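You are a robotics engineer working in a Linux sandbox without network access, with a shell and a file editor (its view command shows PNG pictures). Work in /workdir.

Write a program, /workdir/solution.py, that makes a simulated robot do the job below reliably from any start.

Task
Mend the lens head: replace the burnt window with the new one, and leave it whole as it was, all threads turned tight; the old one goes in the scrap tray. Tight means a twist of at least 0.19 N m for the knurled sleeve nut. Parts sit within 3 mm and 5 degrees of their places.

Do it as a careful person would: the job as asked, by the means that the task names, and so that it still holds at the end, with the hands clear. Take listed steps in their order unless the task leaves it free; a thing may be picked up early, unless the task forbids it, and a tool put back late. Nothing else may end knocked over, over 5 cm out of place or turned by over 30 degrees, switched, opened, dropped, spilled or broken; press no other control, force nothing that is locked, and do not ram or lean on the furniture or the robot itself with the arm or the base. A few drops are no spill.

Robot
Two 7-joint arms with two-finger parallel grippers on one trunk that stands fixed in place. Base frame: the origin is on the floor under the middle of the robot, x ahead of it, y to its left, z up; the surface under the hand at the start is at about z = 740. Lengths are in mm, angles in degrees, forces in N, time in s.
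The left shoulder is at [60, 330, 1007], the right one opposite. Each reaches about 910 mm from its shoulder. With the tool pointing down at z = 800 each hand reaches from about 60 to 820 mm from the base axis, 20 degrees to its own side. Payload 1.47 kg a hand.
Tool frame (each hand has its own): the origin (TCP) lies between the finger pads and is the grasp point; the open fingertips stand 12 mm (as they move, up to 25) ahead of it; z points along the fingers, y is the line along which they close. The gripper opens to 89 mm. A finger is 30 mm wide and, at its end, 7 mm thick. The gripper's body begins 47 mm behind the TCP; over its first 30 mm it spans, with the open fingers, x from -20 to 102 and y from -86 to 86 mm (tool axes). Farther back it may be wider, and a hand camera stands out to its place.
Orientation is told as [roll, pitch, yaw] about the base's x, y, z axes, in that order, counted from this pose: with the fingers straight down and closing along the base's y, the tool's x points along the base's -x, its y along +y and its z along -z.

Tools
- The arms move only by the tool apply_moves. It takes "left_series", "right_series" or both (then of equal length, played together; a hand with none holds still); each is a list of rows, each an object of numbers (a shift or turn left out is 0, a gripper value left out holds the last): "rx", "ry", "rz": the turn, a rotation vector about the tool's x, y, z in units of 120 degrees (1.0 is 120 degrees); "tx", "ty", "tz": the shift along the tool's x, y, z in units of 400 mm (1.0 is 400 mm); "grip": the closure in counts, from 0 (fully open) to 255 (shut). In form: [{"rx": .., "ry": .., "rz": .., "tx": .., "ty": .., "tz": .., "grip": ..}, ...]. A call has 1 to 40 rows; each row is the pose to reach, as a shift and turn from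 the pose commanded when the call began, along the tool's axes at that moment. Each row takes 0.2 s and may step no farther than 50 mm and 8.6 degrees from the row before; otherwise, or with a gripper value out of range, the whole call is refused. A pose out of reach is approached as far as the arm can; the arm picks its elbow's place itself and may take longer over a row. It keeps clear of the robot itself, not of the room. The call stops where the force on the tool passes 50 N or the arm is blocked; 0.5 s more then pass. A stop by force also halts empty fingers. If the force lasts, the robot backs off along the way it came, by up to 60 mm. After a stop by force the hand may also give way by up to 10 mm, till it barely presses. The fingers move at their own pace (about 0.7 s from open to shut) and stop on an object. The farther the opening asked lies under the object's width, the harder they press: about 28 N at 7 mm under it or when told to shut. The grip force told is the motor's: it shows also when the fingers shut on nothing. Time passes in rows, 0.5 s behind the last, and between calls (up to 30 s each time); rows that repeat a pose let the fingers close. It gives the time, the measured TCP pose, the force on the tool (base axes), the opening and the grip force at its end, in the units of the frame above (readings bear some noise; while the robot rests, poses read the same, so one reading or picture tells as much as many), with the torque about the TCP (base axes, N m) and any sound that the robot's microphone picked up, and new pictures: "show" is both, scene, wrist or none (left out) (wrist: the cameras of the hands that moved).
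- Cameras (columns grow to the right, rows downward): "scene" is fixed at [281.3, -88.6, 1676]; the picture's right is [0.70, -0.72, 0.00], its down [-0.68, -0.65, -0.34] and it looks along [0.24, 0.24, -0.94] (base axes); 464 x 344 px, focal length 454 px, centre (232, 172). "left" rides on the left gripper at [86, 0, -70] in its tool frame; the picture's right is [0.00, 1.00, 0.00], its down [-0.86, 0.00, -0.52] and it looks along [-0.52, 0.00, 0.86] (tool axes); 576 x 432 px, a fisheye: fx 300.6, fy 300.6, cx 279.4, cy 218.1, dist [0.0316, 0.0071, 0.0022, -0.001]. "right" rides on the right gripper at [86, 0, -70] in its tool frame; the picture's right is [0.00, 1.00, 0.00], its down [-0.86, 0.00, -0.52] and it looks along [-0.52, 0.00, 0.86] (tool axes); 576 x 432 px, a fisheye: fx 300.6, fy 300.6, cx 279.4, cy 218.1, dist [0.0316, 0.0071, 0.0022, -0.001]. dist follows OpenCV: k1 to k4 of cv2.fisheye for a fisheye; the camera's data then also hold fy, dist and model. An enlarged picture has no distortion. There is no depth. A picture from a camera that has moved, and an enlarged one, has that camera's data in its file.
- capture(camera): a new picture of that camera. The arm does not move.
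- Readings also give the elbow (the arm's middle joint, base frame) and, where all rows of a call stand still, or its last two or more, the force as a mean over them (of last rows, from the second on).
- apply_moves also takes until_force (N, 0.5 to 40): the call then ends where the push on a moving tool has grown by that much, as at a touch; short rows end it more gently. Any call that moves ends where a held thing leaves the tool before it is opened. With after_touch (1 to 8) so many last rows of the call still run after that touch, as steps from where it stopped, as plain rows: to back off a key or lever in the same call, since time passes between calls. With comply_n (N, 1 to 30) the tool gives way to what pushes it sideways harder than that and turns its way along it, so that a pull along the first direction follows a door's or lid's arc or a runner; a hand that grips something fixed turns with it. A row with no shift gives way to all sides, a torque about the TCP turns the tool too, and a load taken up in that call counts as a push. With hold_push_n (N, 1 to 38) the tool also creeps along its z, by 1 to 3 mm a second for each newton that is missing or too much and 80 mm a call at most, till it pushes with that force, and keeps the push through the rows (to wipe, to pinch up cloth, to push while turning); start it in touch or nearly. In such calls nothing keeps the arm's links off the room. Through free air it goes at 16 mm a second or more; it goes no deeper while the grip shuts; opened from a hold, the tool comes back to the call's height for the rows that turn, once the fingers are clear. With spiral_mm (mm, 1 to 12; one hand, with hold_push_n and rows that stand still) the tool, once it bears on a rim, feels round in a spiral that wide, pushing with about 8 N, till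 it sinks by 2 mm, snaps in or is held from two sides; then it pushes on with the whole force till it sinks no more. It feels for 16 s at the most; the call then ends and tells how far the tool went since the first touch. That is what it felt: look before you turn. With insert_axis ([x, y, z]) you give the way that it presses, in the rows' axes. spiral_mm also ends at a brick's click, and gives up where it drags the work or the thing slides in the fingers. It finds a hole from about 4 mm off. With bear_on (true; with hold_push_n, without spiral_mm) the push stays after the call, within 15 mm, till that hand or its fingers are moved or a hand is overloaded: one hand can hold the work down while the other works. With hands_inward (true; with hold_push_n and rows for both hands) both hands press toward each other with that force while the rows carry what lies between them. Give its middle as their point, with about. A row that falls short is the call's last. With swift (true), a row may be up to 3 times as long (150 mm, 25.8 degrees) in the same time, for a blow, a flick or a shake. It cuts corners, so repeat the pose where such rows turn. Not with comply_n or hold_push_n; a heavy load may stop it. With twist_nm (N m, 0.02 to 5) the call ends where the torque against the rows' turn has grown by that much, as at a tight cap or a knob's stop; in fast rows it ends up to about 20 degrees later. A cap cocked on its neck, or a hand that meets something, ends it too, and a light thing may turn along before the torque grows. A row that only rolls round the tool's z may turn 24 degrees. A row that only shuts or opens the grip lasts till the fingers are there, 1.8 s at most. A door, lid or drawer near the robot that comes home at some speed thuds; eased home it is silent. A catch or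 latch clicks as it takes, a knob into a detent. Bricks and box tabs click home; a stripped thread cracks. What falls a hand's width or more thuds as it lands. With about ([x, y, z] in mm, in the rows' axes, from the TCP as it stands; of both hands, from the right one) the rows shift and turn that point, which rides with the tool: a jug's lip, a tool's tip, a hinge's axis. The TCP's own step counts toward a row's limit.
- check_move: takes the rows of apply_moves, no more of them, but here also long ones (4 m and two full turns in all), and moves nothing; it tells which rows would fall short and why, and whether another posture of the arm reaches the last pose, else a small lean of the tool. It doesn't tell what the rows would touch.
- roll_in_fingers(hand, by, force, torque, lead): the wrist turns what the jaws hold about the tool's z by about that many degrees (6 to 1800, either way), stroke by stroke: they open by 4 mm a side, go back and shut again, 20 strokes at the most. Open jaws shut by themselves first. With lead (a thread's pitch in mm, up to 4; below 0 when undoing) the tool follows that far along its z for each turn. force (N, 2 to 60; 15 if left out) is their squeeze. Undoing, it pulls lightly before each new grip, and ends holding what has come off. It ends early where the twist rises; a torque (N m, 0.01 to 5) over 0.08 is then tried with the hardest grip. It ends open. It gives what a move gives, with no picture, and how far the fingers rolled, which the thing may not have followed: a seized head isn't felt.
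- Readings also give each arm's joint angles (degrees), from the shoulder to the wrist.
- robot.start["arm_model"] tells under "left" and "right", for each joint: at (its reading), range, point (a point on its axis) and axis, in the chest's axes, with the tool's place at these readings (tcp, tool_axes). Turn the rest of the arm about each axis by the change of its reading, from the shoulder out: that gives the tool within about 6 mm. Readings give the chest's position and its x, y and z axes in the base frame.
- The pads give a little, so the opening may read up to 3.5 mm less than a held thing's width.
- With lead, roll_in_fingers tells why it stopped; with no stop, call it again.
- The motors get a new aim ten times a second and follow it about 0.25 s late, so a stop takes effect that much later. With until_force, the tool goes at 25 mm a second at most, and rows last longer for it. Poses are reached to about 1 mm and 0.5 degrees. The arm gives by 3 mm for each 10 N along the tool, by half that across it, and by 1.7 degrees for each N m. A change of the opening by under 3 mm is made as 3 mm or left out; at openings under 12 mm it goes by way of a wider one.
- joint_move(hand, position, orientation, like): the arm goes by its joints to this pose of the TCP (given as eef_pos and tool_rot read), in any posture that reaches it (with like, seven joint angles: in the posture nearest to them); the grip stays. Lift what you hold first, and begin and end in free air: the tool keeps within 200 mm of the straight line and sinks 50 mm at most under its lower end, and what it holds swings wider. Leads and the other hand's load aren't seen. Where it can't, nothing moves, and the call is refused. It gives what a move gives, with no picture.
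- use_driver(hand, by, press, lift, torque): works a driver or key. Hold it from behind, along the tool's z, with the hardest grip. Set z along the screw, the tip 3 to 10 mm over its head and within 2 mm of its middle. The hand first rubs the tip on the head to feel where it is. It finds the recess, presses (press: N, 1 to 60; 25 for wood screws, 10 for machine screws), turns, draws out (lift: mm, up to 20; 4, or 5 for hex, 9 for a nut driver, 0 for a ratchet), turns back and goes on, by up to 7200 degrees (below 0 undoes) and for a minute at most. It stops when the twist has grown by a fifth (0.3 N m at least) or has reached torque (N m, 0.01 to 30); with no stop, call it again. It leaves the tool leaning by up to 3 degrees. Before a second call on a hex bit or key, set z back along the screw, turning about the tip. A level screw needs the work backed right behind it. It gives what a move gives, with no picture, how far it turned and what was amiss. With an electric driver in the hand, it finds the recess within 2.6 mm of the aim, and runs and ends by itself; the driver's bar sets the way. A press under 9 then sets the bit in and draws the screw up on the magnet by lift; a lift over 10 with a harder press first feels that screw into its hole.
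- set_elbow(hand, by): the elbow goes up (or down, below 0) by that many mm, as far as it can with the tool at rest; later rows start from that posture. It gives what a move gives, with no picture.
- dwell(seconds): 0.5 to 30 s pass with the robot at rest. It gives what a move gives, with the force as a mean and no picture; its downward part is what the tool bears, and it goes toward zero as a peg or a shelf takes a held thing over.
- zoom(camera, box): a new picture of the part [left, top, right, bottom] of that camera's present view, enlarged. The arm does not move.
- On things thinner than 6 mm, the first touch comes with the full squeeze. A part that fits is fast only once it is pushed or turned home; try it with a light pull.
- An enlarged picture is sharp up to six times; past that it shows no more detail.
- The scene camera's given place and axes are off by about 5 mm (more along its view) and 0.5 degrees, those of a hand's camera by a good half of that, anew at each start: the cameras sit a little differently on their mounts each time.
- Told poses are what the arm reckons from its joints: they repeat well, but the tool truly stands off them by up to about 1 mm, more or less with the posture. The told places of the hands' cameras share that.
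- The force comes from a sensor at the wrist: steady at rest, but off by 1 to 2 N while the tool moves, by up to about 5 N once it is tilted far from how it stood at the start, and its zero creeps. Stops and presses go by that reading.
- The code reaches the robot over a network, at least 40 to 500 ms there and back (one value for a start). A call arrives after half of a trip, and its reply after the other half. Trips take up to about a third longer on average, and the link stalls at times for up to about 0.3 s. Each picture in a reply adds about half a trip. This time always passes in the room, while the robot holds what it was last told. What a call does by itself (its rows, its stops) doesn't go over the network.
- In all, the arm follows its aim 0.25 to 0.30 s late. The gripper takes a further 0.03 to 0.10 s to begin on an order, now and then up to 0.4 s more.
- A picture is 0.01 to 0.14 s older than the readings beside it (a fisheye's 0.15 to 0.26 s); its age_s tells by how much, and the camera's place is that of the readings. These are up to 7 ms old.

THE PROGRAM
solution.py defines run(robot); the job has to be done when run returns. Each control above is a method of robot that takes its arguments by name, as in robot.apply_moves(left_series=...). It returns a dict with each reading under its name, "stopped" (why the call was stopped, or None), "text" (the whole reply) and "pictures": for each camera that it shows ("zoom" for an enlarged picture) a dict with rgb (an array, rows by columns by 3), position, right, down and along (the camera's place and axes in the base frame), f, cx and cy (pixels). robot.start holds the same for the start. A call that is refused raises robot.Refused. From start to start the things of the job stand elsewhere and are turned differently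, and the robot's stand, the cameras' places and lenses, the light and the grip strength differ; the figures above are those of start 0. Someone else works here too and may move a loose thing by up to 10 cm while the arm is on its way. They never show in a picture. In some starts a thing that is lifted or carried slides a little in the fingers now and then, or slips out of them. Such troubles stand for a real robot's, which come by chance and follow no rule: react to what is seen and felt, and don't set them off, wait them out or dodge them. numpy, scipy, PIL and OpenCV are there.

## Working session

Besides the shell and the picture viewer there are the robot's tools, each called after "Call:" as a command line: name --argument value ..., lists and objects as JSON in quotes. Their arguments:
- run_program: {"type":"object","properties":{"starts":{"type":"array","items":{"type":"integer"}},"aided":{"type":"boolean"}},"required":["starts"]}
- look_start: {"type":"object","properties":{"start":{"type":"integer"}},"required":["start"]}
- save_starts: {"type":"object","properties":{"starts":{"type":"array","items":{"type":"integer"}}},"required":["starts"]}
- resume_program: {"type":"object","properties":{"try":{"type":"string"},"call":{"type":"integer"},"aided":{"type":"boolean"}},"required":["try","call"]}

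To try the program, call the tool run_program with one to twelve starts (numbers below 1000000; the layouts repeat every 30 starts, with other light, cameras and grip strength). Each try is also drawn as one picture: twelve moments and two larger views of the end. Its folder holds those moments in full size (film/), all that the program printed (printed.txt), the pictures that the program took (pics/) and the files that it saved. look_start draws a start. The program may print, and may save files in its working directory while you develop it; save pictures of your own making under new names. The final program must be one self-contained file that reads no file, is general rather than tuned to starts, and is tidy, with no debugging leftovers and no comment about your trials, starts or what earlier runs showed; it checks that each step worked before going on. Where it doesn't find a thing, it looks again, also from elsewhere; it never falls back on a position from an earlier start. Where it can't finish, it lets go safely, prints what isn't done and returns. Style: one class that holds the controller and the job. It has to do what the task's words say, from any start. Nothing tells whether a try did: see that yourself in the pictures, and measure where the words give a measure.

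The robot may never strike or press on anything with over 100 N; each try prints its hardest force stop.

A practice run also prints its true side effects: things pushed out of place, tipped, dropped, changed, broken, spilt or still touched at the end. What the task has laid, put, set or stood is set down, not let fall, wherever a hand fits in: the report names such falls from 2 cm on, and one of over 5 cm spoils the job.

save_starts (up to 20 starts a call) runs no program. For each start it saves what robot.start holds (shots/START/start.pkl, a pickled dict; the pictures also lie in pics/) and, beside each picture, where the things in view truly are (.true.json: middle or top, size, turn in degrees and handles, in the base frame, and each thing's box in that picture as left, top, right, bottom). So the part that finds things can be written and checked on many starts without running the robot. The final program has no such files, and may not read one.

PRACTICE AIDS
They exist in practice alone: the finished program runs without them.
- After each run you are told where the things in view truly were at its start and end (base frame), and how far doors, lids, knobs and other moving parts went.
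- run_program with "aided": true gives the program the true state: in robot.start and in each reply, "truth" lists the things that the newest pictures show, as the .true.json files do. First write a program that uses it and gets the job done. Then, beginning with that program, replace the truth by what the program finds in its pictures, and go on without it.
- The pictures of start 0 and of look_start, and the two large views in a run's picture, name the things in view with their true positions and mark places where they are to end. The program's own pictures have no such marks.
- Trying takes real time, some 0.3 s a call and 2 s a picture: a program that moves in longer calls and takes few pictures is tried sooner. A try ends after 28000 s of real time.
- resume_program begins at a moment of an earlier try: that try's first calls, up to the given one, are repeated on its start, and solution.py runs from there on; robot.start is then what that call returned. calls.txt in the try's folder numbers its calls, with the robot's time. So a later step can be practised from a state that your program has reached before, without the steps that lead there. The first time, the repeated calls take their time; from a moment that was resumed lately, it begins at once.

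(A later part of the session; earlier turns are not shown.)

Call:
run_program --starts '[320314,957176,207523,542072,873250,678339,627119,213324,190572,937007,964138,690906]'

```text
start 320314: the program ran to its end; ended at 342 s after 228 calls; force stops 0; side effects: none; picture: runs/057_start320314/film.png
truly, at the start (base frame, mm): new window middle [412.0, -224.0, 761.0], turned 103.0 degrees; copper nozzle middle [467.0, 30.0, 868.0], turned -90.0 degrees; knurled sleeve nut middle [467.0, 30.0, 840.0], turned -90.0 degrees; scrap tray top [477.0, 275.0, 756.0], turned -90.0 degrees; scrap tray middle [477.0, 275.0, 766.0], turned -90.0 degrees; lens head middle [467.0, 30.0, 791.0], turned -90.0 degrees; teal kit board middle [432.0, 30.0, 746.0], turned -90.0 degrees; lens head leaflet middle [712.0, 5.0, 873.0], turned -103.0 degrees
truly, at the end (base frame, mm): copper nozzle middle [468.0, 30.0, 868.0], turned -90.0 degrees; knurled sleeve nut middle [467.0, 31.0, 840.0], turned -68.0 degrees; burnt window middle [478.0, 275.0, 765.0], turned -88.0 degrees; scrap tray top [477.0, 275.0, 756.0], turned -90.0 degrees; scrap tray middle [477.0, 275.0, 766.0], turned -90.0 degrees; blue t-shirt middle [643.0, -471.0, 786.0], its own corners (two of the hem, then the upper outer ends) [[686.0, -373.0, 742.0], [668.0, -405.0, 741.0], [604.0, -374.0, 771.0], [618.0, -375.0, 744.0]], the middle of its top edge [622.0, -529.0, 819.0], 12% lying open
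The lens head is mended.

start 957176: the program ran to its end; ended at 451 s after 247 calls; force stops 0; side effects: none; picture: runs/057_start957176/film.png
truly, at the start (base frame, mm): new window middle [545.0, -426.0, 761.0], turned -164.0 degrees; copper nozzle middle [517.0, -120.0, 868.0], turned -90.0 degrees; knurled sleeve nut middle [517.0, -120.0, 840.0], turned -90.0 degrees; scrap tray top [527.0, 125.0, 756.0], turned -90.0 degrees; lens head middle [517.0, -120.0, 791.0], turned -90.0 degrees; teal kit board middle [482.0, -120.0, 746.0], turned -90.0 degrees; scrap tray middle [527.0, 125.0, 766.0], turned -90.0 degrees; lens head leaflet middle [759.0, -182.0, 873.0], turned -92.0 degrees
truly, at the end (base frame, mm): copper nozzle middle [518.0, -120.0, 868.0], turned -108.0 degrees; knurled sleeve nut middle [518.0, -120.0, 840.0], turned -43.0 degrees; burnt window middle [528.0, 123.0, 765.0], turned -90.0 degrees; scrap tray top [527.0, 125.0, 756.0], turned -90.0 degrees; lens head middle [518.0, -120.0, 791.0], turned -90.0 degrees; teal kit board middle [482.0, -120.0, 746.0], turned -90.0 degrees; scrap tray middle [527.0, 125.0, 766.0], turned -90.0 degrees
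Taking stock again: the sleeve nut is not where it was
The lens head is mended.

start 207523: the program ran to its end; ended at 386 s after 227 calls; force stops 0; side effects: none; picture: runs/057_start207523/film.png
truly, at the start (base frame, mm): new window middle [435.0, -159.0, 761.0], turned -77.0 degrees; copper nozzle middle [517.0, -20.0, 868.0], turned -90.0 degrees; knurled sleeve nut middle [517.0, -20.0, 840.0], turned -90.0 degrees; scrap tray top [527.0, 225.0, 756.0], turned -90.0 degrees; lens head middle [517.0, -20.0, 791.0], turned -90.0 degrees; scrap tray middle [527.0, 225.0, 766.0], turned -90.0 degrees; teal kit board middle [482.0, -20.0, 746.0], turned -90.0 degrees
truly, at the end (base frame, mm): copper nozzle middle [518.0, -20.0, 868.0], turned -70.0 degrees; knurled sleeve nut middle [517.0, -20.0, 840.0], turned -66.0 degrees; burnt window middle [528.0, 224.0, 765.0], turned -88.0 degrees; scrap tray top [527.0, 225.0, 756.0], turned -90.0 degrees; scrap tray middle [527.0, 225.0, 766.0], turned -90.0 degrees
The lens head is mended.

start 542072: the program ran to its end; ended at 394 s after 246 calls; force stops 0; side effects: none; picture: runs/057_start542072/film.png
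truly, at the start (base frame, mm): new window middle [523.0, -318.0, 761.0], turned 60.0 degrees; copper nozzle middle [467.0, -70.0, 868.0], turned -90.0 degrees; knurled sleeve nut middle [467.0, -70.0, 840.0], turned -90.0 degrees; scrap tray top [477.0, 175.0, 756.0], turned -90.0 degrees; scrap tray middle [477.0, 175.0, 766.0], turned -90.0 degrees; lens head middle [467.0, -70.0, 791.0], turned -90.0 degrees; teal kit board middle [432.0, -70.0, 746.0], turned -90.0 degrees; lens head leaflet middle [715.0, -120.0, 873.0], turned -80.0 degrees
truly, at the end (base frame, mm): copper nozzle middle [467.0, -71.0, 868.0], turned -109.0 degrees; knurled sleeve nut middle [466.0, -71.0, 840.0], turned -59.0 degrees; burnt window middle [477.0, 173.0, 765.0], turned -90.0 degrees; scrap tray top [477.0, 175.0, 756.0], turned -90.0 degrees; scrap tray middle [477.0, 175.0, 766.0], turned -90.0 degrees; lens head middle [466.0, -71.0, 791.0], turned -90.0 degrees
Taking stock again: the sleeve nut is not where it was
The lens head is mended.

start 873250: the program ran to its end; ended at 339 s after 229 calls; force stops 0; side effects: none; picture: runs/057_start873250/film.png
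truly, at the start (base frame, mm): new window middle [493.0, -86.0, 761.0], turned 121.0 degrees; copper nozzle middle [517.0, 80.0, 868.0], turned -90.0 degrees; knurled sleeve nut middle [517.0, 80.0, 840.0], turned -90.0 degrees; scrap tray top [527.0, 325.0, 756.0], turned -90.0 degrees; scrap tray middle [527.0, 325.0, 766.0], turned -90.0 degrees; lens head middle [517.0, 80.0, 791.0], turned -90.0 degrees; teal kit board middle [482.0, 80.0, 746.0], turned -90.0 degrees
truly, at the end (base frame, mm): copper nozzle middle [518.0, 80.0, 868.0], turned -90.0 degrees; knurled sleeve nut middle [517.0, 80.0, 840.0], turned -69.0 degrees; burnt window middle [528.0, 322.0, 765.0], turned -90.0 degrees; scrap tray top [527.0, 325.0, 756.0], turned -90.0 degrees; scrap tray middle [527.0, 325.0, 766.0], turned -90.0 degrees
The lens head is mended.

start 678339: the program ran to its end; ended at 357 s after 229 calls; force stops 0; side effects: none; picture: runs/057_start678339/film.png
truly, at the start (base frame, mm): new window middle [508.0, -240.0, 761.0], turned -125.0 degrees; copper nozzle middle [567.0, -20.0, 868.0], turned -90.0 degrees; knurled sleeve nut middle [567.0, -20.0, 840.0], turned -90.0 degrees; scrap tray top [577.0, 225.0, 756.0], turned -90.0 degrees; scrap tray middle [577.0, 225.0, 766.0], turned -90.0 degrees; lens head middle [567.0, -20.0, 791.0], turned -90.0 degrees; teal kit board middle [532.0, -20.0, 746.0], turned -90.0 degrees
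truly, at the end (base frame, mm): copper nozzle middle [567.0, -20.0, 868.0], turned -90.0 degrees; knurled sleeve nut middle [567.0, -20.0, 840.0], turned -37.0 degrees; burnt window middle [578.0, 223.0, 765.0], turned -90.0 degrees; scrap tray top [577.0, 225.0, 756.0], turned -90.0 degrees; scrap tray middle [577.0, 225.0, 766.0], turned -90.0 degrees
The lens head is mended.

start 627119: the program ran to its end; ended at 351 s after 228 calls; force stops 0; side effects: none; picture: runs/057_start627119/film.png
truly, at the start (base frame, mm): new window middle [464.0, -340.0, 761.0], turned 32.0 degrees; copper nozzle middle [417.0, -70.0, 868.0], turned -90.0 degrees; knurled sleeve nut middle [417.0, -70.0, 840.0], turned -90.0 degrees; scrap tray top [427.0, 175.0, 756.0], turned -90.0 degrees; scrap tray middle [427.0, 175.0, 766.0], turned -90.0 degrees; lens head middle [417.0, -70.0, 791.0], turned -90.0 degrees; teal kit board middle [382.0, -70.0, 746.0], turned -90.0 degrees; lens head leaflet middle [667.0, -60.0, 873.0], turned -77.0 degrees
truly, at the end (base frame, mm): air ring middle [416.0, -71.0, 847.0], turned -90.0 degrees; copper nozzle middle [416.0, -71.0, 868.0], turned -90.0 degrees; knurled sleeve nut middle [416.0, -71.0, 840.0], turned -118.0 degrees; burnt window middle [428.0, 172.0, 765.0], turned -90.0 degrees; scrap tray top [427.0, 175.0, 756.0], turned -90.0 degrees; scrap tray middle [427.0, 175.0, 766.0], turned -90.0 degrees; lens head middle [416.0, -71.0, 791.0], turned -90.0 degrees; blue t-shirt middle [594.0, -571.0, 786.0], its own corners (two of the hem, then the upper outer ends) [[636.0, -473.0, 742.0], [618.0, -505.0, 741.0], [554.0, -474.0, 771.0], [568.0, -475.0, 744.0]], the middle of its top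 edge [572.0, -629.0, 819.0], 12% lying open; teal kit board middle [382.0, -70.0, 746.0], turned -90.0 degrees
The lens head is mended.

start 213324: the program ran to its end; ended at 392 s after 251 calls; force stops 0; side effects: none; picture: runs/057_start213324/film.png
truly, at the start (base frame, mm): new window middle [336.0, -146.0, 761.0], turned -147.0 degrees; copper nozzle middle [417.0, -20.0, 868.0], turned -90.0 degrees; knurled sleeve nut middle [417.0, -20.0, 840.0], turned -90.0 degrees; scrap tray top [427.0, 225.0, 756.0], turned -90.0 degrees; scrap tray middle [427.0, 225.0, 766.0], turned -90.0 degrees; lens head middle [417.0, -20.0, 791.0], turned -90.0 degrees; teal kit board middle [382.0, -20.0, 746.0], turned -90.0 degrees; lens head leaflet middle [689.0, 20.0, 873.0], turned -101.0 degrees
truly, at the end (base frame, mm): air ring middle [418.0, -21.0, 847.0], turned -90.0 degrees; copper nozzle middle [418.0, -21.0, 868.0], turned -90.0 degrees; knurled sleeve nut middle [417.0, -20.0, 840.0], turned -66.0 degrees; burnt window middle [428.0, 223.0, 765.0], turned -85.0 degrees; scrap tray top [427.0, 225.0, 756.0], turned -90.0 degrees; scrap tray middle [427.0, 225.0, 766.0], turned -90.0 degrees; blue t-shirt middle [593.0, -521.0, 786.0], its own corners (two of the hem, then the upper outer ends) [[636.0, -423.0, 742.0], [618.0, -455.0, 741.0], [554.0, -424.0, 771.0], [568.0, -425.0, 744.0]], the middle of its top edge [572.0, -579.0, 819.0], 12% lying open
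Taking stock again: the sleeve nut is not where it was
The lens head is mended.

start 190572: the program ran to its end; ended at 361 s after 226 calls; force stops 0; side effects: none; picture: runs/057_start190572/film.png
truly, at the start (base frame, mm): new window middle [506.0, -263.0, 761.0], turned -161.0 degrees; copper nozzle middle [567.0, -20.0, 868.0], turned -90.0 degrees; knurled sleeve nut middle [567.0, -20.0, 840.0], turned -90.0 degrees; scrap tray top [577.0, 225.0, 756.0], turned -90.0 degrees; scrap tray middle [577.0, 225.0, 766.0], turned -90.0 degrees; lens head middle [567.0, -20.0, 791.0], turned -90.0 degrees; teal kit board middle [532.0, -20.0, 746.0], turned -90.0 degrees
truly, at the end (base frame, mm): copper nozzle middle [568.0, -19.0, 868.0], turned -89.0 degrees; knurled sleeve nut middle [567.0, -20.0, 840.0], turned -43.0 degrees; burnt window middle [577.0, 223.0, 765.0], turned -90.0 degrees; scrap tray top [577.0, 225.0, 756.0], turned -90.0 degrees; scrap tray middle [577.0, 225.0, 766.0], turned -90.0 degrees
The lens head is mended.

start 937007: the program ran to its end; ended at 436 s after 233 calls; force stops 0; side effects: none; picture: runs/057_start937007/film.png
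truly, at the start (base frame, mm): new window middle [449.0, -155.0, 761.0], turned 99.0 degrees; copper nozzle middle [467.0, 80.0, 868.0], turned -90.0 degrees; knurled sleeve nut middle [467.0, 80.0, 840.0], turned -90.0 degrees; scrap tray top [477.0, 325.0, 756.0], turned -90.0 degrees; lens head middle [467.0, 80.0, 791.0], turned -90.0 degrees; teal kit board middle [432.0, 80.0, 746.0], turned -90.0 degrees; lens head leaflet middle [709.0, 66.0, 873.0], turned -96.0 degrees; scrap tray middle [477.0, 325.0, 766.0], turned -90.0 degrees
truly, at the end (base frame, mm): copper nozzle middle [468.0, 80.0, 868.0], turned -90.0 degrees; knurled sleeve nut middle [467.0, 80.0, 840.0], turned -69.0 degrees; burnt window middle [477.0, 324.0, 765.0], turned -85.0 degrees; scrap tray top [477.0, 325.0, 756.0], turned -90.0 degrees; scrap tray middle [477.0, 325.0, 766.0], turned -90.0 degrees; blue t-shirt middle [643.0, -421.0, 786.0], its own corners (two of the hem, then the upper outer ends) [[686.0, -323.0, 742.0], [667.0, -355.0, 741.0], [603.0, -324.0, 771.0], [617.0, -325.0, 744.0]], the middle of its top edge [622.0, -480.0, 819.0], 12% lying open; lens head middle [467.0, 80.0, 791.0], turned -90.0 degrees; teal kit board middle [432.0, 80.0, 746.0], turned -90.0 degrees
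The lens head is mended.

start 964138: the program ran to its end; ended at 420 s after 228 calls; force stops 0; side effects: none; picture: runs/057_start964138/film.png
truly, at the start (base frame, mm): new window middle [470.0, -138.0, 761.0], turned 79.0 degrees; copper nozzle middle [567.0, -70.0, 868.0], turned -90.0 degrees; knurled sleeve nut middle [567.0, -70.0, 840.0], turned -90.0 degrees; scrap tray top [577.0, 175.0, 756.0], turned -90.0 degrees; scrap tray middle [577.0, 175.0, 766.0], turned -90.0 degrees; lens head middle [567.0, -70.0, 791.0], turned -90.0 degrees; teal kit board middle [532.0, -70.0, 746.0], turned -90.0 degrees
truly, at the end (base frame, mm): copper nozzle middle [567.0, -70.0, 868.0], turned -90.0 degrees; knurled sleeve nut middle [567.0, -70.0, 840.0], turned -39.0 degrees; burnt window middle [578.0, 174.0, 765.0], turned -89.0 degrees; scrap tray top [577.0, 175.0, 756.0], turned -90.0 degrees; scrap tray middle [577.0, 175.0, 766.0], turned -90.0 degrees
The lens head is mended.

start 690906: the program ran to its end; ended at 373 s after 257 calls; force stops 0; side effects: none; picture: runs/057_start690906/film.png
truly, at the start (base frame, mm): new window middle [641.0, -246.0, 761.0], turned 45.0 degrees; copper nozzle middle [567.0, -20.0, 868.0], turned -90.0 degrees; knurled sleeve nut middle [567.0, -20.0, 840.0], turned -90.0 degrees; scrap tray top [577.0, 225.0, 756.0], turned -90.0 degrees; scrap tray middle [577.0, 225.0, 766.0], turned -90.0 degrees; lens head middle [567.0, -20.0, 791.0], turned -90.0 degrees; teal kit board middle [532.0, -20.0, 746.0], turned -90.0 degrees
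truly, at the end (base frame, mm): copper nozzle middle [568.0, -20.0, 868.0], turned -91.0 degrees; knurled sleeve nut middle [567.0, -20.0, 840.0], turned -29.0 degrees; burnt window middle [578.0, 225.0, 765.0], turned -90.0 degrees; scrap tray top [577.0, 225.0, 756.0], turned -90.0 degrees; scrap tray middle [577.0, 225.0, 766.0], turned -90.0 degrees
Taking stock again: the right hand was stopped: stopped in row 2 (right hand): the held thing left the tool; the commanded pose is now the measured one
The lens head is mended.
```

Call:
run_program --starts '[205545,962178,960741,890583,388715,305701,33187,367064,419850,175156,931940,155247]'

```text
start 205545: the program ran to its end; ended at 372 s after 231 calls; force stops 0; side effects: none; picture: runs/058_start205545/film.png
truly, at the start (base frame, mm): new window middle [491.0, -226.0, 761.0], turned 12.0 degrees; copper nozzle middle [517.0, -20.0, 868.0], turned -90.0 degrees; knurled sleeve nut middle [517.0, -20.0, 840.0], turned -90.0 degrees; scrap tray top [527.0, 225.0, 756.0], turned -90.0 degrees; scrap tray middle [527.0, 225.0, 766.0], turned -90.0 degrees; lens head middle [517.0, -20.0, 791.0], turned -90.0 degrees; teal kit board middle [482.0, -20.0, 746.0], turned -90.0 degrees
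truly, at the end (base frame, mm): copper nozzle middle [518.0, -19.0, 868.0], turned -91.0 degrees; knurled sleeve nut middle [517.0, -20.0, 840.0], turned -38.0 degrees; burnt window middle [528.0, 223.0, 765.0], turned -88.0 degrees; scrap tray top [527.0, 225.0, 756.0], turned -90.0 degrees; scrap tray middle [527.0, 225.0, 766.0], turned -90.0 degrees
The lens head is mended.

start 962178: the program ran to its end; ended at 374 s after 231 calls; force stops 0; side effects: none; picture: runs/058_start962178/film.png
truly, at the start (base frame, mm): new window middle [398.0, -198.0, 761.0], turned -174.0 degrees; copper nozzle middle [417.0, 30.0, 868.0], turned -90.0 degrees; knurled sleeve nut middle [417.0, 30.0, 840.0], turned -90.0 degrees; scrap tray top [427.0, 275.0, 756.0], turned -90.0 degrees; scrap tray middle [427.0, 275.0, 766.0], turned -90.0 degrees; lens head middle [417.0, 30.0, 791.0], turned -90.0 degrees; teal kit board middle [382.0, 30.0, 746.0], turned -90.0 degrees; lens head leaflet middle [632.0, -5.0, 873.0], turned -91.0 degrees
truly, at the end (base frame, mm): copper nozzle middle [418.0, 30.0, 868.0], turned -90.0 degrees; knurled sleeve nut middle [417.0, 30.0, 840.0], turned -70.0 degrees; burnt window middle [427.0, 273.0, 765.0], turned -90.0 degrees; scrap tray top [427.0, 275.0, 756.0], turned -90.0 degrees; scrap tray middle [427.0, 275.0, 766.0], turned -90.0 degrees; blue t-shirt middle [593.0, -471.0, 786.0], its own corners (two of the hem, then the upper outer ends) [[636.0, -373.0, 742.0], [618.0, -405.0, 741.0], [554.0, -374.0, 771.0], [568.0, -375.0, 744.0]], the middle of its top edge [572.0, -529.0, 819.0], 12% lying open
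The lens head is mended.

start 960741: the program ran to its end; ended at 467 s after 244 calls; force stops 0; side effects: none; picture: runs/058_start960741/film.png
truly, at the start (base frame, mm): new window middle [575.0, -183.0, 761.0], turned -26.0 degrees; copper nozzle middle [517.0, -20.0, 868.0], turned -90.0 degrees; knurled sleeve nut middle [517.0, -20.0, 840.0], turned -90.0 degrees; scrap tray top [527.0, 225.0, 756.0], turned -90.0 degrees; lens head middle [517.0, -20.0, 791.0], turned -90.0 degrees; teal kit board middle [482.0, -20.0, 746.0], turned -90.0 degrees; scrap tray middle [527.0, 225.0, 766.0], turned -90.0 degrees
truly, at the end (base frame, mm): copper nozzle middle [516.0, -20.0, 868.0], turned -89.0 degrees; knurled sleeve nut middle [516.0, -20.0, 840.0], turned -36.0 degrees; burnt window middle [527.0, 223.0, 765.0], turned -89.0 degrees; scrap tray top [527.0, 225.0, 756.0], turned -90.0 degrees; scrap tray middle [527.0, 225.0, 766.0], turned -90.0 degrees
Taking stock again: the sleeve nut is not where it was
The lens head is mended.

start 890583: the program ran to its end; ended at 363 s after 227 calls; force stops 0; side effects: none; picture: runs/058_start890583/film.png
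truly, at the start (base frame, mm): new window middle [382.0, -245.0, 761.0], turned 125.0 degrees; copper nozzle middle [417.0, 30.0, 868.0], turned -90.0 degrees; knurled sleeve nut middle [417.0, 30.0, 840.0], turned -90.0 degrees; scrap tray top [427.0, 275.0, 756.0], turned -90.0 degrees; scrap tray middle [427.0, 275.0, 766.0], turned -90.0 degrees; lens head middle [417.0, 30.0, 791.0], turned -90.0 degrees; teal kit board middle [382.0, 30.0, 746.0], turned -90.0 degrees; lens head leaflet middle [713.0, 37.0, 873.0], turned -73.0 degrees
truly, at the end (base frame, mm): copper nozzle middle [417.0, 31.0, 868.0], turned -90.0 degrees; knurled sleeve nut middle [417.0, 30.0, 840.0], turned -88.0 degrees; burnt window middle [427.0, 276.0, 765.0], turned -89.0 degrees; scrap tray top [427.0, 275.0, 756.0], turned -90.0 degrees; scrap tray middle [427.0, 275.0, 766.0], turned -90.0 degrees; blue t-shirt middle [593.0, -471.0, 786.0], its own corners (two of the hem, then the upper outer ends) [[636.0, -373.0, 742.0], [618.0, -405.0, 741.0], [554.0, -374.0, 771.0], [568.0, -375.0, 744.0]], the middle of its top edge [572.0, -529.0, 819.0], 12% lying open
Taking stock again: the right hand was stopped: stopped in row 4 (right hand): the held thing left the tool; the commanded pose is now the measured one
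The lens head is mended.

start 388715: the program ran to its end; ended at 341 s after 231 calls; force stops 0; side effects: none; picture: runs/058_start388715/film.png
truly, at the start (base frame, mm): new window middle [373.0, -126.0, 761.0], turned -142.0 degrees; copper nozzle middle [417.0, 30.0, 868.0], turned -90.0 degrees; knurled sleeve nut middle [417.0, 30.0, 840.0], turned -90.0 degrees; scrap tray top [427.0, 275.0, 756.0], turned -90.0 degrees; lens head middle [417.0, 30.0, 791.0], turned -90.0 degrees; scrap tray middle [427.0, 275.0, 766.0], turned -90.0 degrees; teal kit board middle [382.0, 30.0, 746.0], turned -90.0 degrees; lens head leaflet middle [654.0, 32.0, 873.0], turned -100.0 degrees; blue t-shirt middle [593.0, -471.0, 786.0], its own corners (two of the hem, then the upper outer ends) [[636.0, -373.0, 742.0], [618.0, -405.0, 741.0], [554.0, -374.0, 771.0], [568.0, -375.0, 744.0]], the middle of its top edge [572.0, -529.0, 819.0], 12% lying open
truly, at the end (base frame, mm): copper nozzle middle [417.0, 30.0, 868.0], turned -90.0 degrees; knurled sleeve nut middle [416.0, 30.0, 840.0], turned -67.0 degrees; burnt window middle [429.0, 274.0, 765.0], turned -91.0 degrees; scrap tray top [427.0, 275.0, 756.0], turned -90.0 degrees; scrap tray middle [427.0, 275.0, 766.0], turned -90.0 degrees; blue t-shirt middle [593.0, -471.0, 786.0], its own corners (two of the hem, then the upper outer ends) [[636.0, -373.0, 742.0], [618.0, -405.0, 741.0], [554.0, -374.0, 771.0], [568.0, -375.0, 744.0]], the middle of its top edge [572.0, -529.0, 819.0], 12% lying open
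The lens head is mended.

start 305701: the program ran to its end; ended at 440 s after 225 calls; force stops 0; side effects: none; picture: runs/058_start305701/film.png
truly, at the start (base frame, mm): new window middle [482.0, -236.0, 761.0], turned 150.0 degrees; copper nozzle middle [467.0, 30.0, 868.0], turned -90.0 degrees; knurled sleeve nut middle [467.0, 30.0, 840.0], turned -90.0 degrees; scrap tray top [477.0, 275.0, 756.0], turned -90.0 degrees; scrap tray middle [477.0, 275.0, 766.0], turned -90.0 degrees; lens head middle [467.0, 30.0, 791.0], turned -90.0 degrees; teal kit board middle [432.0, 30.0, 746.0], turned -90.0 degrees; lens head leaflet middle [756.0, 63.0, 873.0], turned -86.0 degrees
truly, at the end (base frame, mm): copper nozzle middle [467.0, 30.0, 868.0], turned -106.0 degrees; knurled sleeve nut middle [467.0, 30.0, 840.0], turned -48.0 degrees; burnt window middle [478.0, 273.0, 765.0], turned -80.0 degrees; scrap tray top [477.0, 275.0, 756.0], turned -90.0 degrees; scrap tray middle [477.0, 275.0, 766.0], turned -90.0 degrees; blue t-shirt middle [643.0, -471.0, 786.0], its own corners (two of the hem, then the upper outer ends) [[686.0, -373.0, 742.0], [668.0, -405.0, 741.0], [604.0, -374.0, 771.0], [618.0, -375.0, 744.0]], the middle of its top edge [622.0, -529.0, 819.0], 12% lying open
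The lens head is mended.

start 33187: the program ran to its end; ended at 399 s after 233 calls; force stops 0; side effects: none; picture: runs/058_start33187/film.png
truly, at the start (base frame, mm): new window middle [530.0, -222.0, 761.0], turned -99.0 degrees; copper nozzle middle [517.0, -120.0, 868.0], turned -90.0 degrees; knurled sleeve nut middle [517.0, -120.0, 840.0], turned -90.0 degrees; scrap tray top [527.0, 125.0, 756.0], turned -90.0 degrees; scrap tray middle [527.0, 125.0, 766.0], turned -90.0 degrees; lens head middle [517.0, -120.0, 791.0], turned -90.0 degrees; teal kit board middle [482.0, -120.0, 746.0], turned -90.0 degrees
truly, at the end (base frame, mm): air ring middle [518.0, -120.0, 847.0], turned -90.0 degrees; copper nozzle middle [517.0, -120.0, 868.0], turned -90.0 degrees; knurled sleeve nut middle [517.0, -120.0, 840.0], turned -40.0 degrees; burnt window middle [527.0, 123.0, 765.0], turned -90.0 degrees; scrap tray top [527.0, 125.0, 756.0], turned -90.0 degrees; lens head middle [517.0, -120.0, 791.0], turned -90.0 degrees; teal kit board middle [482.0, -120.0, 746.0], turned -90.0 degrees; scrap tray middle [527.0, 125.0, 766.0], turned -90.0 degrees
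The lens head is mended.

start 367064: the program ran to its end; ended at 390 s after 229 calls; force stops 0; side effects: none; picture: runs/058_start367064/film.png
truly, at the start (base frame, mm): new window middle [412.0, -381.0, 761.0], turned -46.0 degrees; copper nozzle middle [467.0, -120.0, 868.0], turned -90.0 degrees; knurled sleeve nut middle [467.0, -120.0, 840.0], turned -90.0 degrees; scrap tray top [477.0, 125.0, 756.0], turned -90.0 degrees; lens head middle [467.0, -120.0, 791.0], turned -90.0 degrees; teal kit board middle [432.0, -120.0, 746.0], turned -90.0 degrees; scrap tray middle [477.0, 125.0, 766.0], turned -90.0 degrees; lens head leaflet middle [754.0, -105.0, 873.0], turned -84.0 degrees
truly, at the end (base frame, mm): air ring middle [468.0, -119.0, 847.0], turned -89.0 degrees; copper nozzle middle [468.0, -119.0, 868.0], turned -89.0 degrees; knurled sleeve nut middle [467.0, -119.0, 840.0], turned -47.0 degrees; burnt window middle [477.0, 124.0, 765.0], turned -88.0 degrees; scrap tray top [477.0, 125.0, 756.0], turned -90.0 degrees; lens head middle [467.0, -119.0, 791.0], turned -90.0 degrees; scrap tray middle [477.0, 125.0, 766.0], turned -90.0 degrees; teal kit board middle [432.0, -120.0, 746.0], turned -90.0 degrees
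The lens head is mended.

start 419850: the program ran to its end; ended at 367 s after 229 calls; force stops 0; side effects: none; picture: runs/058_start419850/film.png
truly, at the start (base frame, mm): new window middle [574.0, -103.0, 761.0], turned -99.0 degrees; copper nozzle middle [517.0, 30.0, 868.0], turned -90.0 degrees; knurled sleeve nut middle [517.0, 30.0, 840.0], turned -90.0 degrees; scrap tray top [527.0, 275.0, 756.0], turned -90.0 degrees; scrap tray middle [527.0, 275.0, 766.0], turned -90.0 degrees; lens head middle [517.0, 30.0, 791.0], turned -90.0 degrees; teal kit board middle [482.0, 30.0, 746.0], turned -90.0 degrees
truly, at the end (base frame, mm): copper nozzle middle [517.0, 30.0, 868.0], turned -90.0 degrees; knurled sleeve nut middle [516.0, 30.0, 840.0], turned -55.0 degrees; burnt window middle [527.0, 274.0, 765.0], turned -89.0 degrees; scrap tray top [527.0, 275.0, 756.0], turned -90.0 degrees; scrap tray middle [527.0, 275.0, 766.0], turned -90.0 degrees
The lens head is mended.

start 175156: the program ran to its end; ended at 341 s after 234 calls; force stops 0; side effects: none; picture: runs/058_start175156/film.png
truly, at the start (base frame, mm): new window middle [522.0, -188.0, 761.0], turned -95.0 degrees; copper nozzle middle [517.0, -70.0, 868.0], turned -90.0 degrees; knurled sleeve nut middle [517.0, -70.0, 840.0], turned -90.0 degrees; scrap tray top [527.0, 175.0, 756.0], turned -90.0 degrees; scrap tray middle [527.0, 175.0, 766.0], turned -90.0 degrees; lens head middle [517.0, -70.0, 791.0], turned -90.0 degrees; teal kit board middle [482.0, -70.0, 746.0], turned -90.0 degrees
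truly, at the end (base frame, mm): copper nozzle middle [517.0, -70.0, 868.0], turned -90.0 degrees; knurled sleeve nut middle [517.0, -70.0, 840.0], turned -38.0 degrees; burnt window middle [527.0, 174.0, 765.0], turned -90.0 degrees; scrap tray top [527.0, 175.0, 756.0], turned -90.0 degrees; scrap tray middle [527.0, 175.0, 766.0], turned -90.0 degrees
The lens head is mended.

start 931940: the program ran to its end; ended at 403 s after 250 calls; force stops 0; side effects: none; picture: runs/058_start931940/film.png
truly, at the start (base frame, mm): new window middle [440.0, -355.0, 761.0], turned -38.0 degrees; copper nozzle middle [417.0, -70.0, 868.0], turned -90.0 degrees; knurled sleeve nut middle [417.0, -70.0, 840.0], turned -90.0 degrees; scrap tray top [427.0, 175.0, 756.0], turned -90.0 degrees; scrap tray middle [427.0, 175.0, 766.0], turned -90.0 degrees; lens head middle [417.0, -70.0, 791.0], turned -90.0 degrees; teal kit board middle [382.0, -70.0, 746.0], turned -90.0 degrees; lens head leaflet middle [669.0, -129.0, 873.0], turned -94.0 degrees
truly, at the end (base frame, mm): copper nozzle middle [417.0, -69.0, 868.0], turned -91.0 degrees; knurled sleeve nut middle [417.0, -70.0, 840.0], turned -69.0 degrees; burnt window middle [427.0, 174.0, 765.0], turned -90.0 degrees; scrap tray top [427.0, 175.0, 756.0], turned -90.0 degrees; scrap tray middle [427.0, 175.0, 766.0], turned -90.0 degrees; blue t-shirt middle [594.0, -571.0, 786.0], its own corners (two of the hem, then the upper outer ends) [[636.0, -473.0, 742.0], [618.0, -505.0, 741.0], [554.0, -474.0, 771.0], [568.0, -475.0, 744.0]], the middle of its top edge [572.0, -629.0, 819.0], 12% lying open; lens head middle [417.0, -70.0, 791.0], turned -90.0 degrees; teal kit board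 middle [382.0, -70.0, 746.0], turned -90.0 degrees
Taking stock again: the sleeve nut is not where it was
The lens head is mended.

start 155247: the program ran to its end; ended at 363 s after 231 calls; force stops 0; side effects: none; picture: runs/058_start155247/film.png
truly, at the start (base frame, mm): new window middle [499.0, -195.0, 761.0], turned -72.0 degrees; copper nozzle middle [417.0, -20.0, 868.0], turned -90.0 degrees; knurled sleeve nut middle [417.0, -20.0, 840.0], turned -90.0 degrees; scrap tray top [427.0, 225.0, 756.0], turned -90.0 degrees; scrap tray middle [427.0, 225.0, 766.0], turned -90.0 degrees; lens head middle [417.0, -20.0, 791.0], turned -90.0 degrees; teal kit board middle [382.0, -20.0, 746.0], turned -90.0 degrees; lens head leaflet middle [656.0, 21.0, 873.0], turned -94.0 degrees; blue t-shirt middle [593.0, -521.0, 786.0], its own corners (two of the hem, then the upper outer ends) [[636.0, -423.0, 742.0], [618.0, -455.0, 741.0], [554.0, -424.0, 771.0], [568.0, -425.0, 744.0]], the middle of its top edge [572.0, -579.0, 819.0], 12% lying open
truly, at the end (base frame, mm): copper nozzle middle [417.0, -20.0, 868.0], turned -109.0 degrees; knurled sleeve nut middle [417.0, -20.0, 840.0], turned -68.0 degrees; burnt window middle [428.0, 223.0, 765.0], turned -91.0 degrees; scrap tray top [427.0, 225.0, 756.0], turned -90.0 degrees; scrap tray middle [427.0, 225.0, 766.0], turned -90.0 degrees; blue t-shirt middle [593.0, -521.0, 786.0], its own corners (two of the hem, then the upper outer ends) [[636.0, -423.0, 742.0], [618.0, -455.0, 741.0], [554.0, -424.0, 771.0], [568.0, -425.0, 744.0]], the middle of its top edge [572.0, -579.0, 819.0], 12% lying open
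The lens head is mended.
```

Call:
run_program --starts '[271342,76045,338231,308243,815528,604879,588185,15324,597895,678422,707674,344179]'

```text
start 271342: the program ran to its end; ended at 410 s after 227 calls; force stops 0; side effects: none; picture: runs/059_start271342/film.png
truly, at the start (base frame, mm): new window middle [432.0, -322.0, 761.0], turned 65.0 degrees; copper nozzle middle [417.0, -20.0, 868.0], turned -90.0 degrees; knurled sleeve nut middle [417.0, -20.0, 840.0], turned -90.0 degrees; scrap tray top [427.0, 225.0, 756.0], turned -90.0 degrees; lens head middle [417.0, -20.0, 791.0], turned -90.0 degrees; teal kit board middle [382.0, -20.0, 746.0], turned -90.0 degrees; scrap tray middle [427.0, 225.0, 766.0], turned -90.0 degrees; lens head leaflet middle [681.0, -10.0, 873.0], turned -89.0 degrees; blue t-shirt middle [593.0, -521.0, 786.0], its own corners (two of the hem, then the upper outer ends) [[636.0, -423.0, 742.0], [618.0, -455.0, 741.0], [554.0, -424.0, 771.0], [568.0, -425.0, 744.0]], the middle of its top edge [572.0, -579.0, 819.0], 12% lying open
truly, at the end (base frame, mm): copper nozzle middle [418.0, -20.0, 868.0], turned -91.0 degrees; knurled sleeve nut middle [417.0, -20.0, 840.0], turned -68.0 degrees; burnt window middle [427.0, 224.0, 765.0], turned -90.0 degrees; scrap tray top [427.0, 225.0, 756.0], turned -90.0 degrees; scrap tray middle [427.0, 225.0, 766.0], turned -90.0 degrees; blue t-shirt middle [593.0, -521.0, 786.0], its own corners (two of the hem, then the upper outer ends) [[636.0, -423.0, 742.0], [618.0, -455.0, 741.0], [554.0, -424.0, 771.0], [568.0, -425.0, 744.0]], the middle of its top edge [572.0, -579.0, 819.0], 12% lying open
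The lens head is mended.

start 76045: the program ran to its end; ended at 373 s after 223 calls; force stops 0; side effects: none; picture: runs/059_start76045/film.png
truly, at the start (base frame, mm): new window middle [405.0, -131.0, 761.0], turned 65.0 degrees; copper nozzle middle [467.0, -20.0, 868.0], turned -90.0 degrees; knurled sleeve nut middle [467.0, -20.0, 840.0], turned -90.0 degrees; scrap tray top [477.0, 225.0, 756.0], turned -90.0 degrees; scrap tray middle [477.0, 225.0, 766.0], turned -90.0 degrees; lens head middle [467.0, -20.0, 791.0], turned -90.0 degrees; teal kit board middle [432.0, -20.0, 746.0], turned -90.0 degrees; lens head leaflet middle [722.0, -25.0, 873.0], turned -98.0 degrees
truly, at the end (base frame, mm): air ring middle [468.0, -20.0, 847.0], turned -109.0 degrees; copper nozzle middle [468.0, -20.0, 868.0], turned -109.0 degrees; knurled sleeve nut middle [467.0, -19.0, 840.0], turned -38.0 degrees; burnt window middle [478.0, 224.0, 765.0], turned -90.0 degrees; scrap tray top [477.0, 225.0, 756.0], turned -90.0 degrees; scrap tray middle [477.0, 225.0, 766.0], turned -90.0 degrees; blue t-shirt middle [643.0, -521.0, 786.0], its own corners (two of the hem, then the upper outer ends) [[686.0, -423.0, 742.0], [668.0, -455.0, 741.0], [604.0, -424.0, 771.0], [618.0, -425.0, 744.0]], the middle of its top edge [622.0, -579.0, 819.0], 12% lying open
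The lens head is mended.

start 338231: the program ran to its end; ended at 351 s after 238 calls; force stops 0; side effects: none; picture: runs/059_start338231/film.png
truly, at the start (base frame, mm): new window middle [487.0, -205.0, 761.0], turned 18.0 degrees; copper nozzle middle [517.0, -70.0, 868.0], turned -90.0 degrees; knurled sleeve nut middle [517.0, -70.0, 840.0], turned -90.0 degrees; scrap tray top [527.0, 175.0, 756.0], turned -90.0 degrees; scrap tray middle [527.0, 175.0, 766.0], turned -90.0 degrees; lens head middle [517.0, -70.0, 791.0], turned -90.0 degrees; teal kit board middle [482.0, -70.0, 746.0], turned -90.0 degrees; lens head leaflet middle [754.0, -50.0, 873.0], turned -80.0 degrees
truly, at the end (base frame, mm): copper nozzle middle [516.0, -70.0, 868.0], turned -111.0 degrees; knurled sleeve nut middle [516.0, -70.0, 840.0], turned -32.0 degrees; burnt window middle [529.0, 174.0, 765.0], turned -90.0 degrees; scrap tray top [527.0, 175.0, 756.0], turned -90.0 degrees; scrap tray middle [527.0, 175.0, 766.0], turned -90.0 degrees
The lens head is mended.

start 308243: the program ran to its end; ended at 342 s after 227 calls; force stops 0; side effects: none; picture: runs/059_start308243/film.png
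truly, at the start (base frame, mm): new window middle [362.0, -178.0, 761.0], turned -137.0 degrees; copper nozzle middle [417.0, -20.0, 868.0], turned -90.0 degrees; knurled sleeve nut middle [417.0, -20.0, 840.0], turned -90.0 degrees; scrap tray top [427.0, 225.0, 756.0], turned -90.0 degrees; scrap tray middle [427.0, 225.0, 766.0], turned -90.0 degrees; lens head middle [417.0, -20.0, 791.0], turned -90.0 degrees; teal kit board middle [382.0, -20.0, 746.0], turned -90.0 degrees; lens head leaflet middle [720.0, 17.0, 873.0], turned -81.0 degrees
truly, at the end (base frame, mm): air ring middle [417.0, -19.0, 847.0], turned -90.0 degrees; copper nozzle middle [417.0, -19.0, 868.0], turned -90.0 degrees; knurled sleeve nut middle [417.0, -20.0, 840.0], turned -66.0 degrees; burnt window middle [428.0, 224.0, 765.0], turned -90.0 degrees; scrap tray top [427.0, 225.0, 756.0], turned -90.0 degrees; scrap tray middle [427.0, 225.0, 766.0], turned -90.0 degrees; blue t-shirt middle [593.0, -521.0, 786.0], its own corners (two of the hem, then the upper outer ends) [[636.0, -423.0, 742.0], [618.0, -455.0, 741.0], [554.0, -424.0, 771.0], [568.0, -425.0, 744.0]], the middle of its top edge [572.0, -579.0, 819.0], 12% lying open
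The lens head is mended.

start 815528: the program ran to its end; ended at 451 s after 232 calls; force stops 0; side effects: none; picture: runs/059_start815528/film.png
truly, at the start (base frame, mm): new window middle [468.0, -295.0, 761.0], turned 48.0 degrees; copper nozzle middle [517.0, -70.0, 868.0], turned -90.0 degrees; knurled sleeve nut middle [517.0, -70.0, 840.0], turned -90.0 degrees; scrap tray top [527.0, 175.0, 756.0], turned -90.0 degrees; lens head middle [517.0, -70.0, 791.0], turned -90.0 degrees; teal kit board middle [482.0, -70.0, 746.0], turned -90.0 degrees; scrap tray middle [527.0, 175.0, 766.0], turned -90.0 degrees; blue t-shirt middle [694.0, -571.0, 786.0], its own corners (two of the hem, then the upper outer ends) [[736.0, -473.0, 742.0], [718.0, -505.0, 741.0], [654.0, -474.0, 771.0], [668.0, -475.0, 744.0]], the middle of its top edge [672.0, -629.0, 819.0], 12% lying open; lens head leaflet middle [781.0, -126.0, 873.0], turned -104.0 degrees
truly, at the end (base frame, mm): copper nozzle middle [517.0, -69.0, 868.0], turned -90.0 degrees; knurled sleeve nut middle [517.0, -70.0, 840.0], turned -37.0 degrees; burnt window middle [528.0, 174.0, 765.0], turned -90.0 degrees; scrap tray top [527.0, 175.0, 756.0], turned -90.0 degrees; scrap tray middle [527.0, 175.0, 766.0], turned -90.0 degrees
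The lens head is mended.

start 604879: the program ran to its end; ended at 356 s after 238 calls; force stops 0; side effects: none; picture: runs/059_start604879/film.png
truly, at the start (base frame, mm): new window middle [418.0, -367.0, 761.0], turned 93.0 degrees; copper nozzle middle [417.0, -70.0, 868.0], turned -90.0 degrees; knurled sleeve nut middle [417.0, -70.0, 840.0], turned -90.0 degrees; scrap tray top [427.0, 175.0, 756.0], turned -90.0 degrees; lens head middle [417.0, -70.0, 791.0], turned -90.0 degrees; scrap tray middle [427.0, 175.0, 766.0], turned -90.0 degrees; teal kit board middle [382.0, -70.0, 746.0], turned -90.0 degrees; lens head leaflet middle [696.0, -98.0, 873.0], turned -98.0 degrees
truly, at the end (base frame, mm): air ring middle [417.0, -70.0, 847.0], turned -108.0 degrees; copper nozzle middle [417.0, -70.0, 868.0], turned -108.0 degrees; knurled sleeve nut middle [417.0, -70.0, 840.0], turned -68.0 degrees; burnt window middle [428.0, 174.0, 765.0], turned -89.0 degrees; scrap tray top [427.0, 175.0, 756.0], turned -90.0 degrees; scrap tray middle [427.0, 175.0, 766.0], turned -90.0 degrees; blue t-shirt middle [594.0, -571.0, 786.0], its own corners (two of the hem, then the upper outer ends) [[636.0, -473.0, 742.0], [618.0, -505.0, 741.0], [554.0, -474.0, 771.0], [568.0, -475.0, 744.0]], the middle of its top edge [572.0, -629.0, 819.0], 12% lying open; lens head middle [417.0, -70.0, 791.0], turned -90.0 degrees; teal kit board middle [382.0, -70.0, 746.0], turned -90.0 degrees
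The lens head is mended.

start 588185: the program ran to its end; ended at 416 s after 270 calls; force stops 0; side effects: none; picture: runs/059_start588185/film.png
truly, at the start (base frame, mm): new window middle [373.0, -126.0, 761.0], turned -142.0 degrees; copper nozzle middle [417.0, 30.0, 868.0], turned -90.0 degrees; knurled sleeve nut middle [417.0, 30.0, 840.0], turned -90.0 degrees; scrap tray top [427.0, 275.0, 756.0], turned -90.0 degrees; scrap tray middle [427.0, 275.0, 766.0], turned -90.0 degrees; lens head middle [417.0, 30.0, 791.0], turned -90.0 degrees; lens head leaflet middle [654.0, 32.0, 873.0], turned -100.0 degrees; teal kit board middle [382.0, 30.0, 746.0], turned -90.0 degrees
truly, at the end (base frame, mm): copper nozzle middle [418.0, 30.0, 868.0], turned -85.0 degrees; knurled sleeve nut middle [417.0, 30.0, 840.0], turned 52.0 degrees; burnt window middle [428.0, 274.0, 765.0], turned -87.0 degrees; scrap tray top [427.0, 275.0, 756.0], turned -90.0 degrees; scrap tray middle [427.0, 275.0, 766.0], turned -90.0 degrees; blue t-shirt middle [593.0, -471.0, 786.0], its own corners (two of the hem, then the upper outer ends) [[636.0, -373.0, 742.0], [617.0, -405.0, 741.0], [553.0, -374.0, 771.0], [567.0, -375.0, 744.0]], the middle of its top edge [572.0, -530.0, 819.0], 12% lying open
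Taking stock again: the right hand was stopped: stopped in row 26 (right hand): the held thing left the tool; the commanded pose is now the measured one
The lens head is mended.

start 15324: the program ran to its end; ended at 513 s after 352 calls; force stops 0; side effects: none; picture: runs/059_start15324/film.png
truly, at the start (base frame, mm): new window middle [336.0, -146.0, 761.0], turned -147.0 degrees; copper nozzle middle [417.0, -20.0, 868.0], turned -90.0 degrees; knurled sleeve nut middle [417.0, -20.0, 840.0], turned -90.0 degrees; scrap tray top [427.0, 225.0, 756.0], turned -90.0 degrees; lens head middle [417.0, -20.0, 791.0], turned -90.0 degrees; teal kit board middle [382.0, -20.0, 746.0], turned -90.0 degrees; scrap tray middle [427.0, 225.0, 766.0], turned -90.0 degrees; lens head leaflet middle [689.0, 20.0, 873.0], turned -101.0 degrees
truly, at the end (base frame, mm): air ring middle [418.0, -20.0, 847.0], turned -120.0 degrees; copper nozzle middle [418.0, -20.0, 868.0], turned -120.0 degrees; knurled sleeve nut middle [418.0, -20.0, 840.0], turned -93.0 degrees; burnt window middle [427.0, 223.0, 765.0], turned -79.0 degrees; scrap tray top [427.0, 225.0, 756.0], turned -90.0 degrees; scrap tray middle [427.0, 225.0, 766.0], turned -90.0 degrees; blue t-shirt middle [593.0, -521.0, 786.0], its own corners (two of the hem, then the upper outer ends) [[636.0, -423.0, 742.0], [618.0, -455.0, 741.0], [554.0, -424.0, 771.0], [568.0, -425.0, 744.0]], the middle of its top edge [572.0, -579.0, 819.0], 12% lying open
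Taking stock again: the left hand was stopped: stopped in row 2 (left hand): the held thing left the tool; the commanded pose is now the measured one
Taking stock again: the left hand was stopped: stopped in row 2 (left hand): the held thing left the tool; the commanded pose is now the measured one
Taking stock again: the new window is not where it was
Taking stock again: the right hand was stopped: stopped in row 6 (right hand): the held thing left the tool; the commanded pose is now the measured one
Taking stock again: the right hand was stopped: stopped in row 6 (right hand): the held thing left the tool; the commanded pose is now the measured one
The lens head is mended.

start 597895: the program ran to its end; ended at 351 s after 231 calls; force stops 0; side effects: none; picture: runs/059_start597895/film.png
truly, at the start (base frame, mm): new window middle [405.0, -131.0, 761.0], turned 65.0 degrees; copper nozzle middle [467.0, -20.0, 868.0], turned -90.0 degrees; knurled sleeve nut middle [467.0, -20.0, 840.0], turned -90.0 degrees; scrap tray top [477.0, 225.0, 756.0], turned -90.0 degrees; lens head middle [467.0, -20.0, 791.0], turned -90.0 degrees; teal kit board middle [432.0, -20.0, 746.0], turned -90.0 degrees; lens head leaflet middle [722.0, -25.0, 873.0], turned -98.0 degrees; scrap tray middle [477.0, 225.0, 766.0], turned -90.0 degrees
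truly, at the end (base frame, mm): air ring middle [468.0, -20.0, 847.0], turned -110.0 degrees; copper nozzle middle [468.0, -20.0, 868.0], turned -110.0 degrees; knurled sleeve nut middle [467.0, -20.0, 840.0], turned -48.0 degrees; burnt window middle [477.0, 223.0, 765.0], turned -90.0 degrees; scrap tray top [477.0, 225.0, 756.0], turned -90.0 degrees; scrap tray middle [477.0, 225.0, 766.0], turned -90.0 degrees; blue t-shirt middle [643.0, -521.0, 786.0], its own corners (two of the hem, then the upper outer ends) [[686.0, -423.0, 742.0], [668.0, -455.0, 741.0], [604.0, -424.0, 771.0], [618.0, -425.0, 744.0]], the middle of its top edge [622.0, -579.0, 819.0], 12% lying open
The lens head is mended.

start 678422: the program ran to its end; ended at 345 s after 230 calls; force stops 0; side effects: none; picture: runs/059_start678422/film.png
truly, at the start (base frame, mm): new window middle [523.0, -318.0, 761.0], turned 60.0 degrees; copper nozzle middle [467.0, -70.0, 868.0], turned -90.0 degrees; knurled sleeve nut middle [467.0, -70.0, 840.0], turned -90.0 degrees; scrap tray top [477.0, 175.0, 756.0], turned -90.0 degrees; scrap tray middle [477.0, 175.0, 766.0], turned -90.0 degrees; lens head middle [467.0, -70.0, 791.0], turned -90.0 degrees; teal kit board middle [432.0, -70.0, 746.0], turned -90.0 degrees; lens head leaflet middle [715.0, -119.0, 873.0], turned -80.0 degrees
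truly, at the end (base frame, mm): copper nozzle middle [468.0, -70.0, 868.0], turned -91.0 degrees; knurled sleeve nut middle [467.0, -70.0, 840.0], turned -48.0 degrees; burnt window middle [477.0, 173.0, 765.0], turned -87.0 degrees; scrap tray top [477.0, 175.0, 756.0], turned -90.0 degrees; scrap tray middle [477.0, 175.0, 766.0], turned -90.0 degrees; lens head middle [467.0, -70.0, 791.0], turned -90.0 degrees
The lens head is mended.

start 707674: the program ran to its end; ended at 415 s after 261 calls; force stops 0; side effects: none; picture: runs/059_start707674/film.png
truly, at the start (base frame, mm): new window middle [412.0, -224.0, 761.0], turned 103.0 degrees; copper nozzle middle [467.0, 30.0, 868.0], turned -90.0 degrees; knurled sleeve nut middle [467.0, 30.0, 840.0], turned -90.0 degrees; scrap tray top [477.0, 275.0, 756.0], turned -90.0 degrees; lens head middle [467.0, 30.0, 791.0], turned -90.0 degrees; teal kit board middle [432.0, 30.0, 746.0], turned -90.0 degrees; scrap tray middle [477.0, 275.0, 766.0], turned -90.0 degrees; lens head leaflet middle [712.0, 5.0, 873.0], turned -103.0 degrees
truly, at the end (base frame, mm): copper nozzle middle [467.0, 30.0, 868.0], turned -91.0 degrees; knurled sleeve nut middle [467.0, 30.0, 840.0], turned -39.0 degrees; burnt window middle [479.0, 275.0, 765.0], turned -91.0 degrees; scrap tray top [477.0, 275.0, 756.0], turned -90.0 degrees; scrap tray middle [477.0, 275.0, 766.0], turned -90.0 degrees; blue t-shirt middle [643.0, -471.0, 786.0], its own corners (two of the hem, then the upper outer ends) [[686.0, -373.0, 742.0], [668.0, -405.0, 741.0], [604.0, -374.0, 771.0], [618.0, -375.0, 744.0]], the middle of its top edge [622.0, -529.0, 819.0], 12% lying open
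Taking stock again: the right hand was stopped: stopped in row 7 (right hand): the held thing left the tool; the commanded pose is now the measured one
Taking stock again: the right hand was stopped: stopped in row 5 (right hand): the held thing left the tool; the commanded pose is now the measured one
The lens head is mended.

start 344179: the program ran to its end; ended at 423 s after 255 calls; force stops 0; side effects: none; picture: runs/059_start344179/film.png
truly, at the start (base frame, mm): new window middle [418.0, -367.0, 761.0], turned 93.0 degrees; copper nozzle middle [417.0, -70.0, 868.0], turned -90.0 degrees; knurled sleeve nut middle [417.0, -70.0, 840.0], turned -90.0 degrees; scrap tray top [427.0, 175.0, 756.0], turned -90.0 degrees; lens head middle [417.0, -70.0, 791.0], turned -90.0 degrees; lens head leaflet middle [696.0, -98.0, 873.0], turned -98.0 degrees; scrap tray middle [427.0, 175.0, 766.0], turned -90.0 degrees; teal kit board middle [382.0, -70.0, 746.0], turned -90.0 degrees; blue t-shirt middle [594.0, -571.0, 786.0], its own corners (two of the hem, then the upper outer ends) [[636.0, -473.0, 742.0], [618.0, -505.0, 741.0], [554.0, -474.0, 771.0], [568.0, -475.0, 744.0]], the middle of its top edge [572.0, -629.0, 819.0], 12% lying open
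truly, at the end (base frame, mm): copper nozzle middle [417.0, -70.0, 868.0], turned -90.0 degrees; knurled sleeve nut middle [417.0, -70.0, 840.0], turned -74.0 degrees; burnt window middle [429.0, 174.0, 765.0], turned -90.0 degrees; scrap tray top [427.0, 175.0, 756.0], turned -90.0 degrees; scrap tray middle [427.0, 175.0, 766.0], turned -90.0 degrees; blue t-shirt middle [594.0, -571.0, 786.0], its own corners (two of the hem, then the upper outer ends) [[636.0, -473.0, 742.0], [618.0, -505.0, 741.0], [554.0, -474.0, 771.0], [568.0, -475.0, 744.0]], the middle of its top edge [572.0, -629.0, 819.0], 12% lying open; lens head middle [417.0, -70.0, 791.0], turned -90.0 degrees; teal kit board middle [382.0, -70.0, 746.0], turned -90.0 degrees
Taking stock again: the new window is not where it was
The lens head is mended.
```

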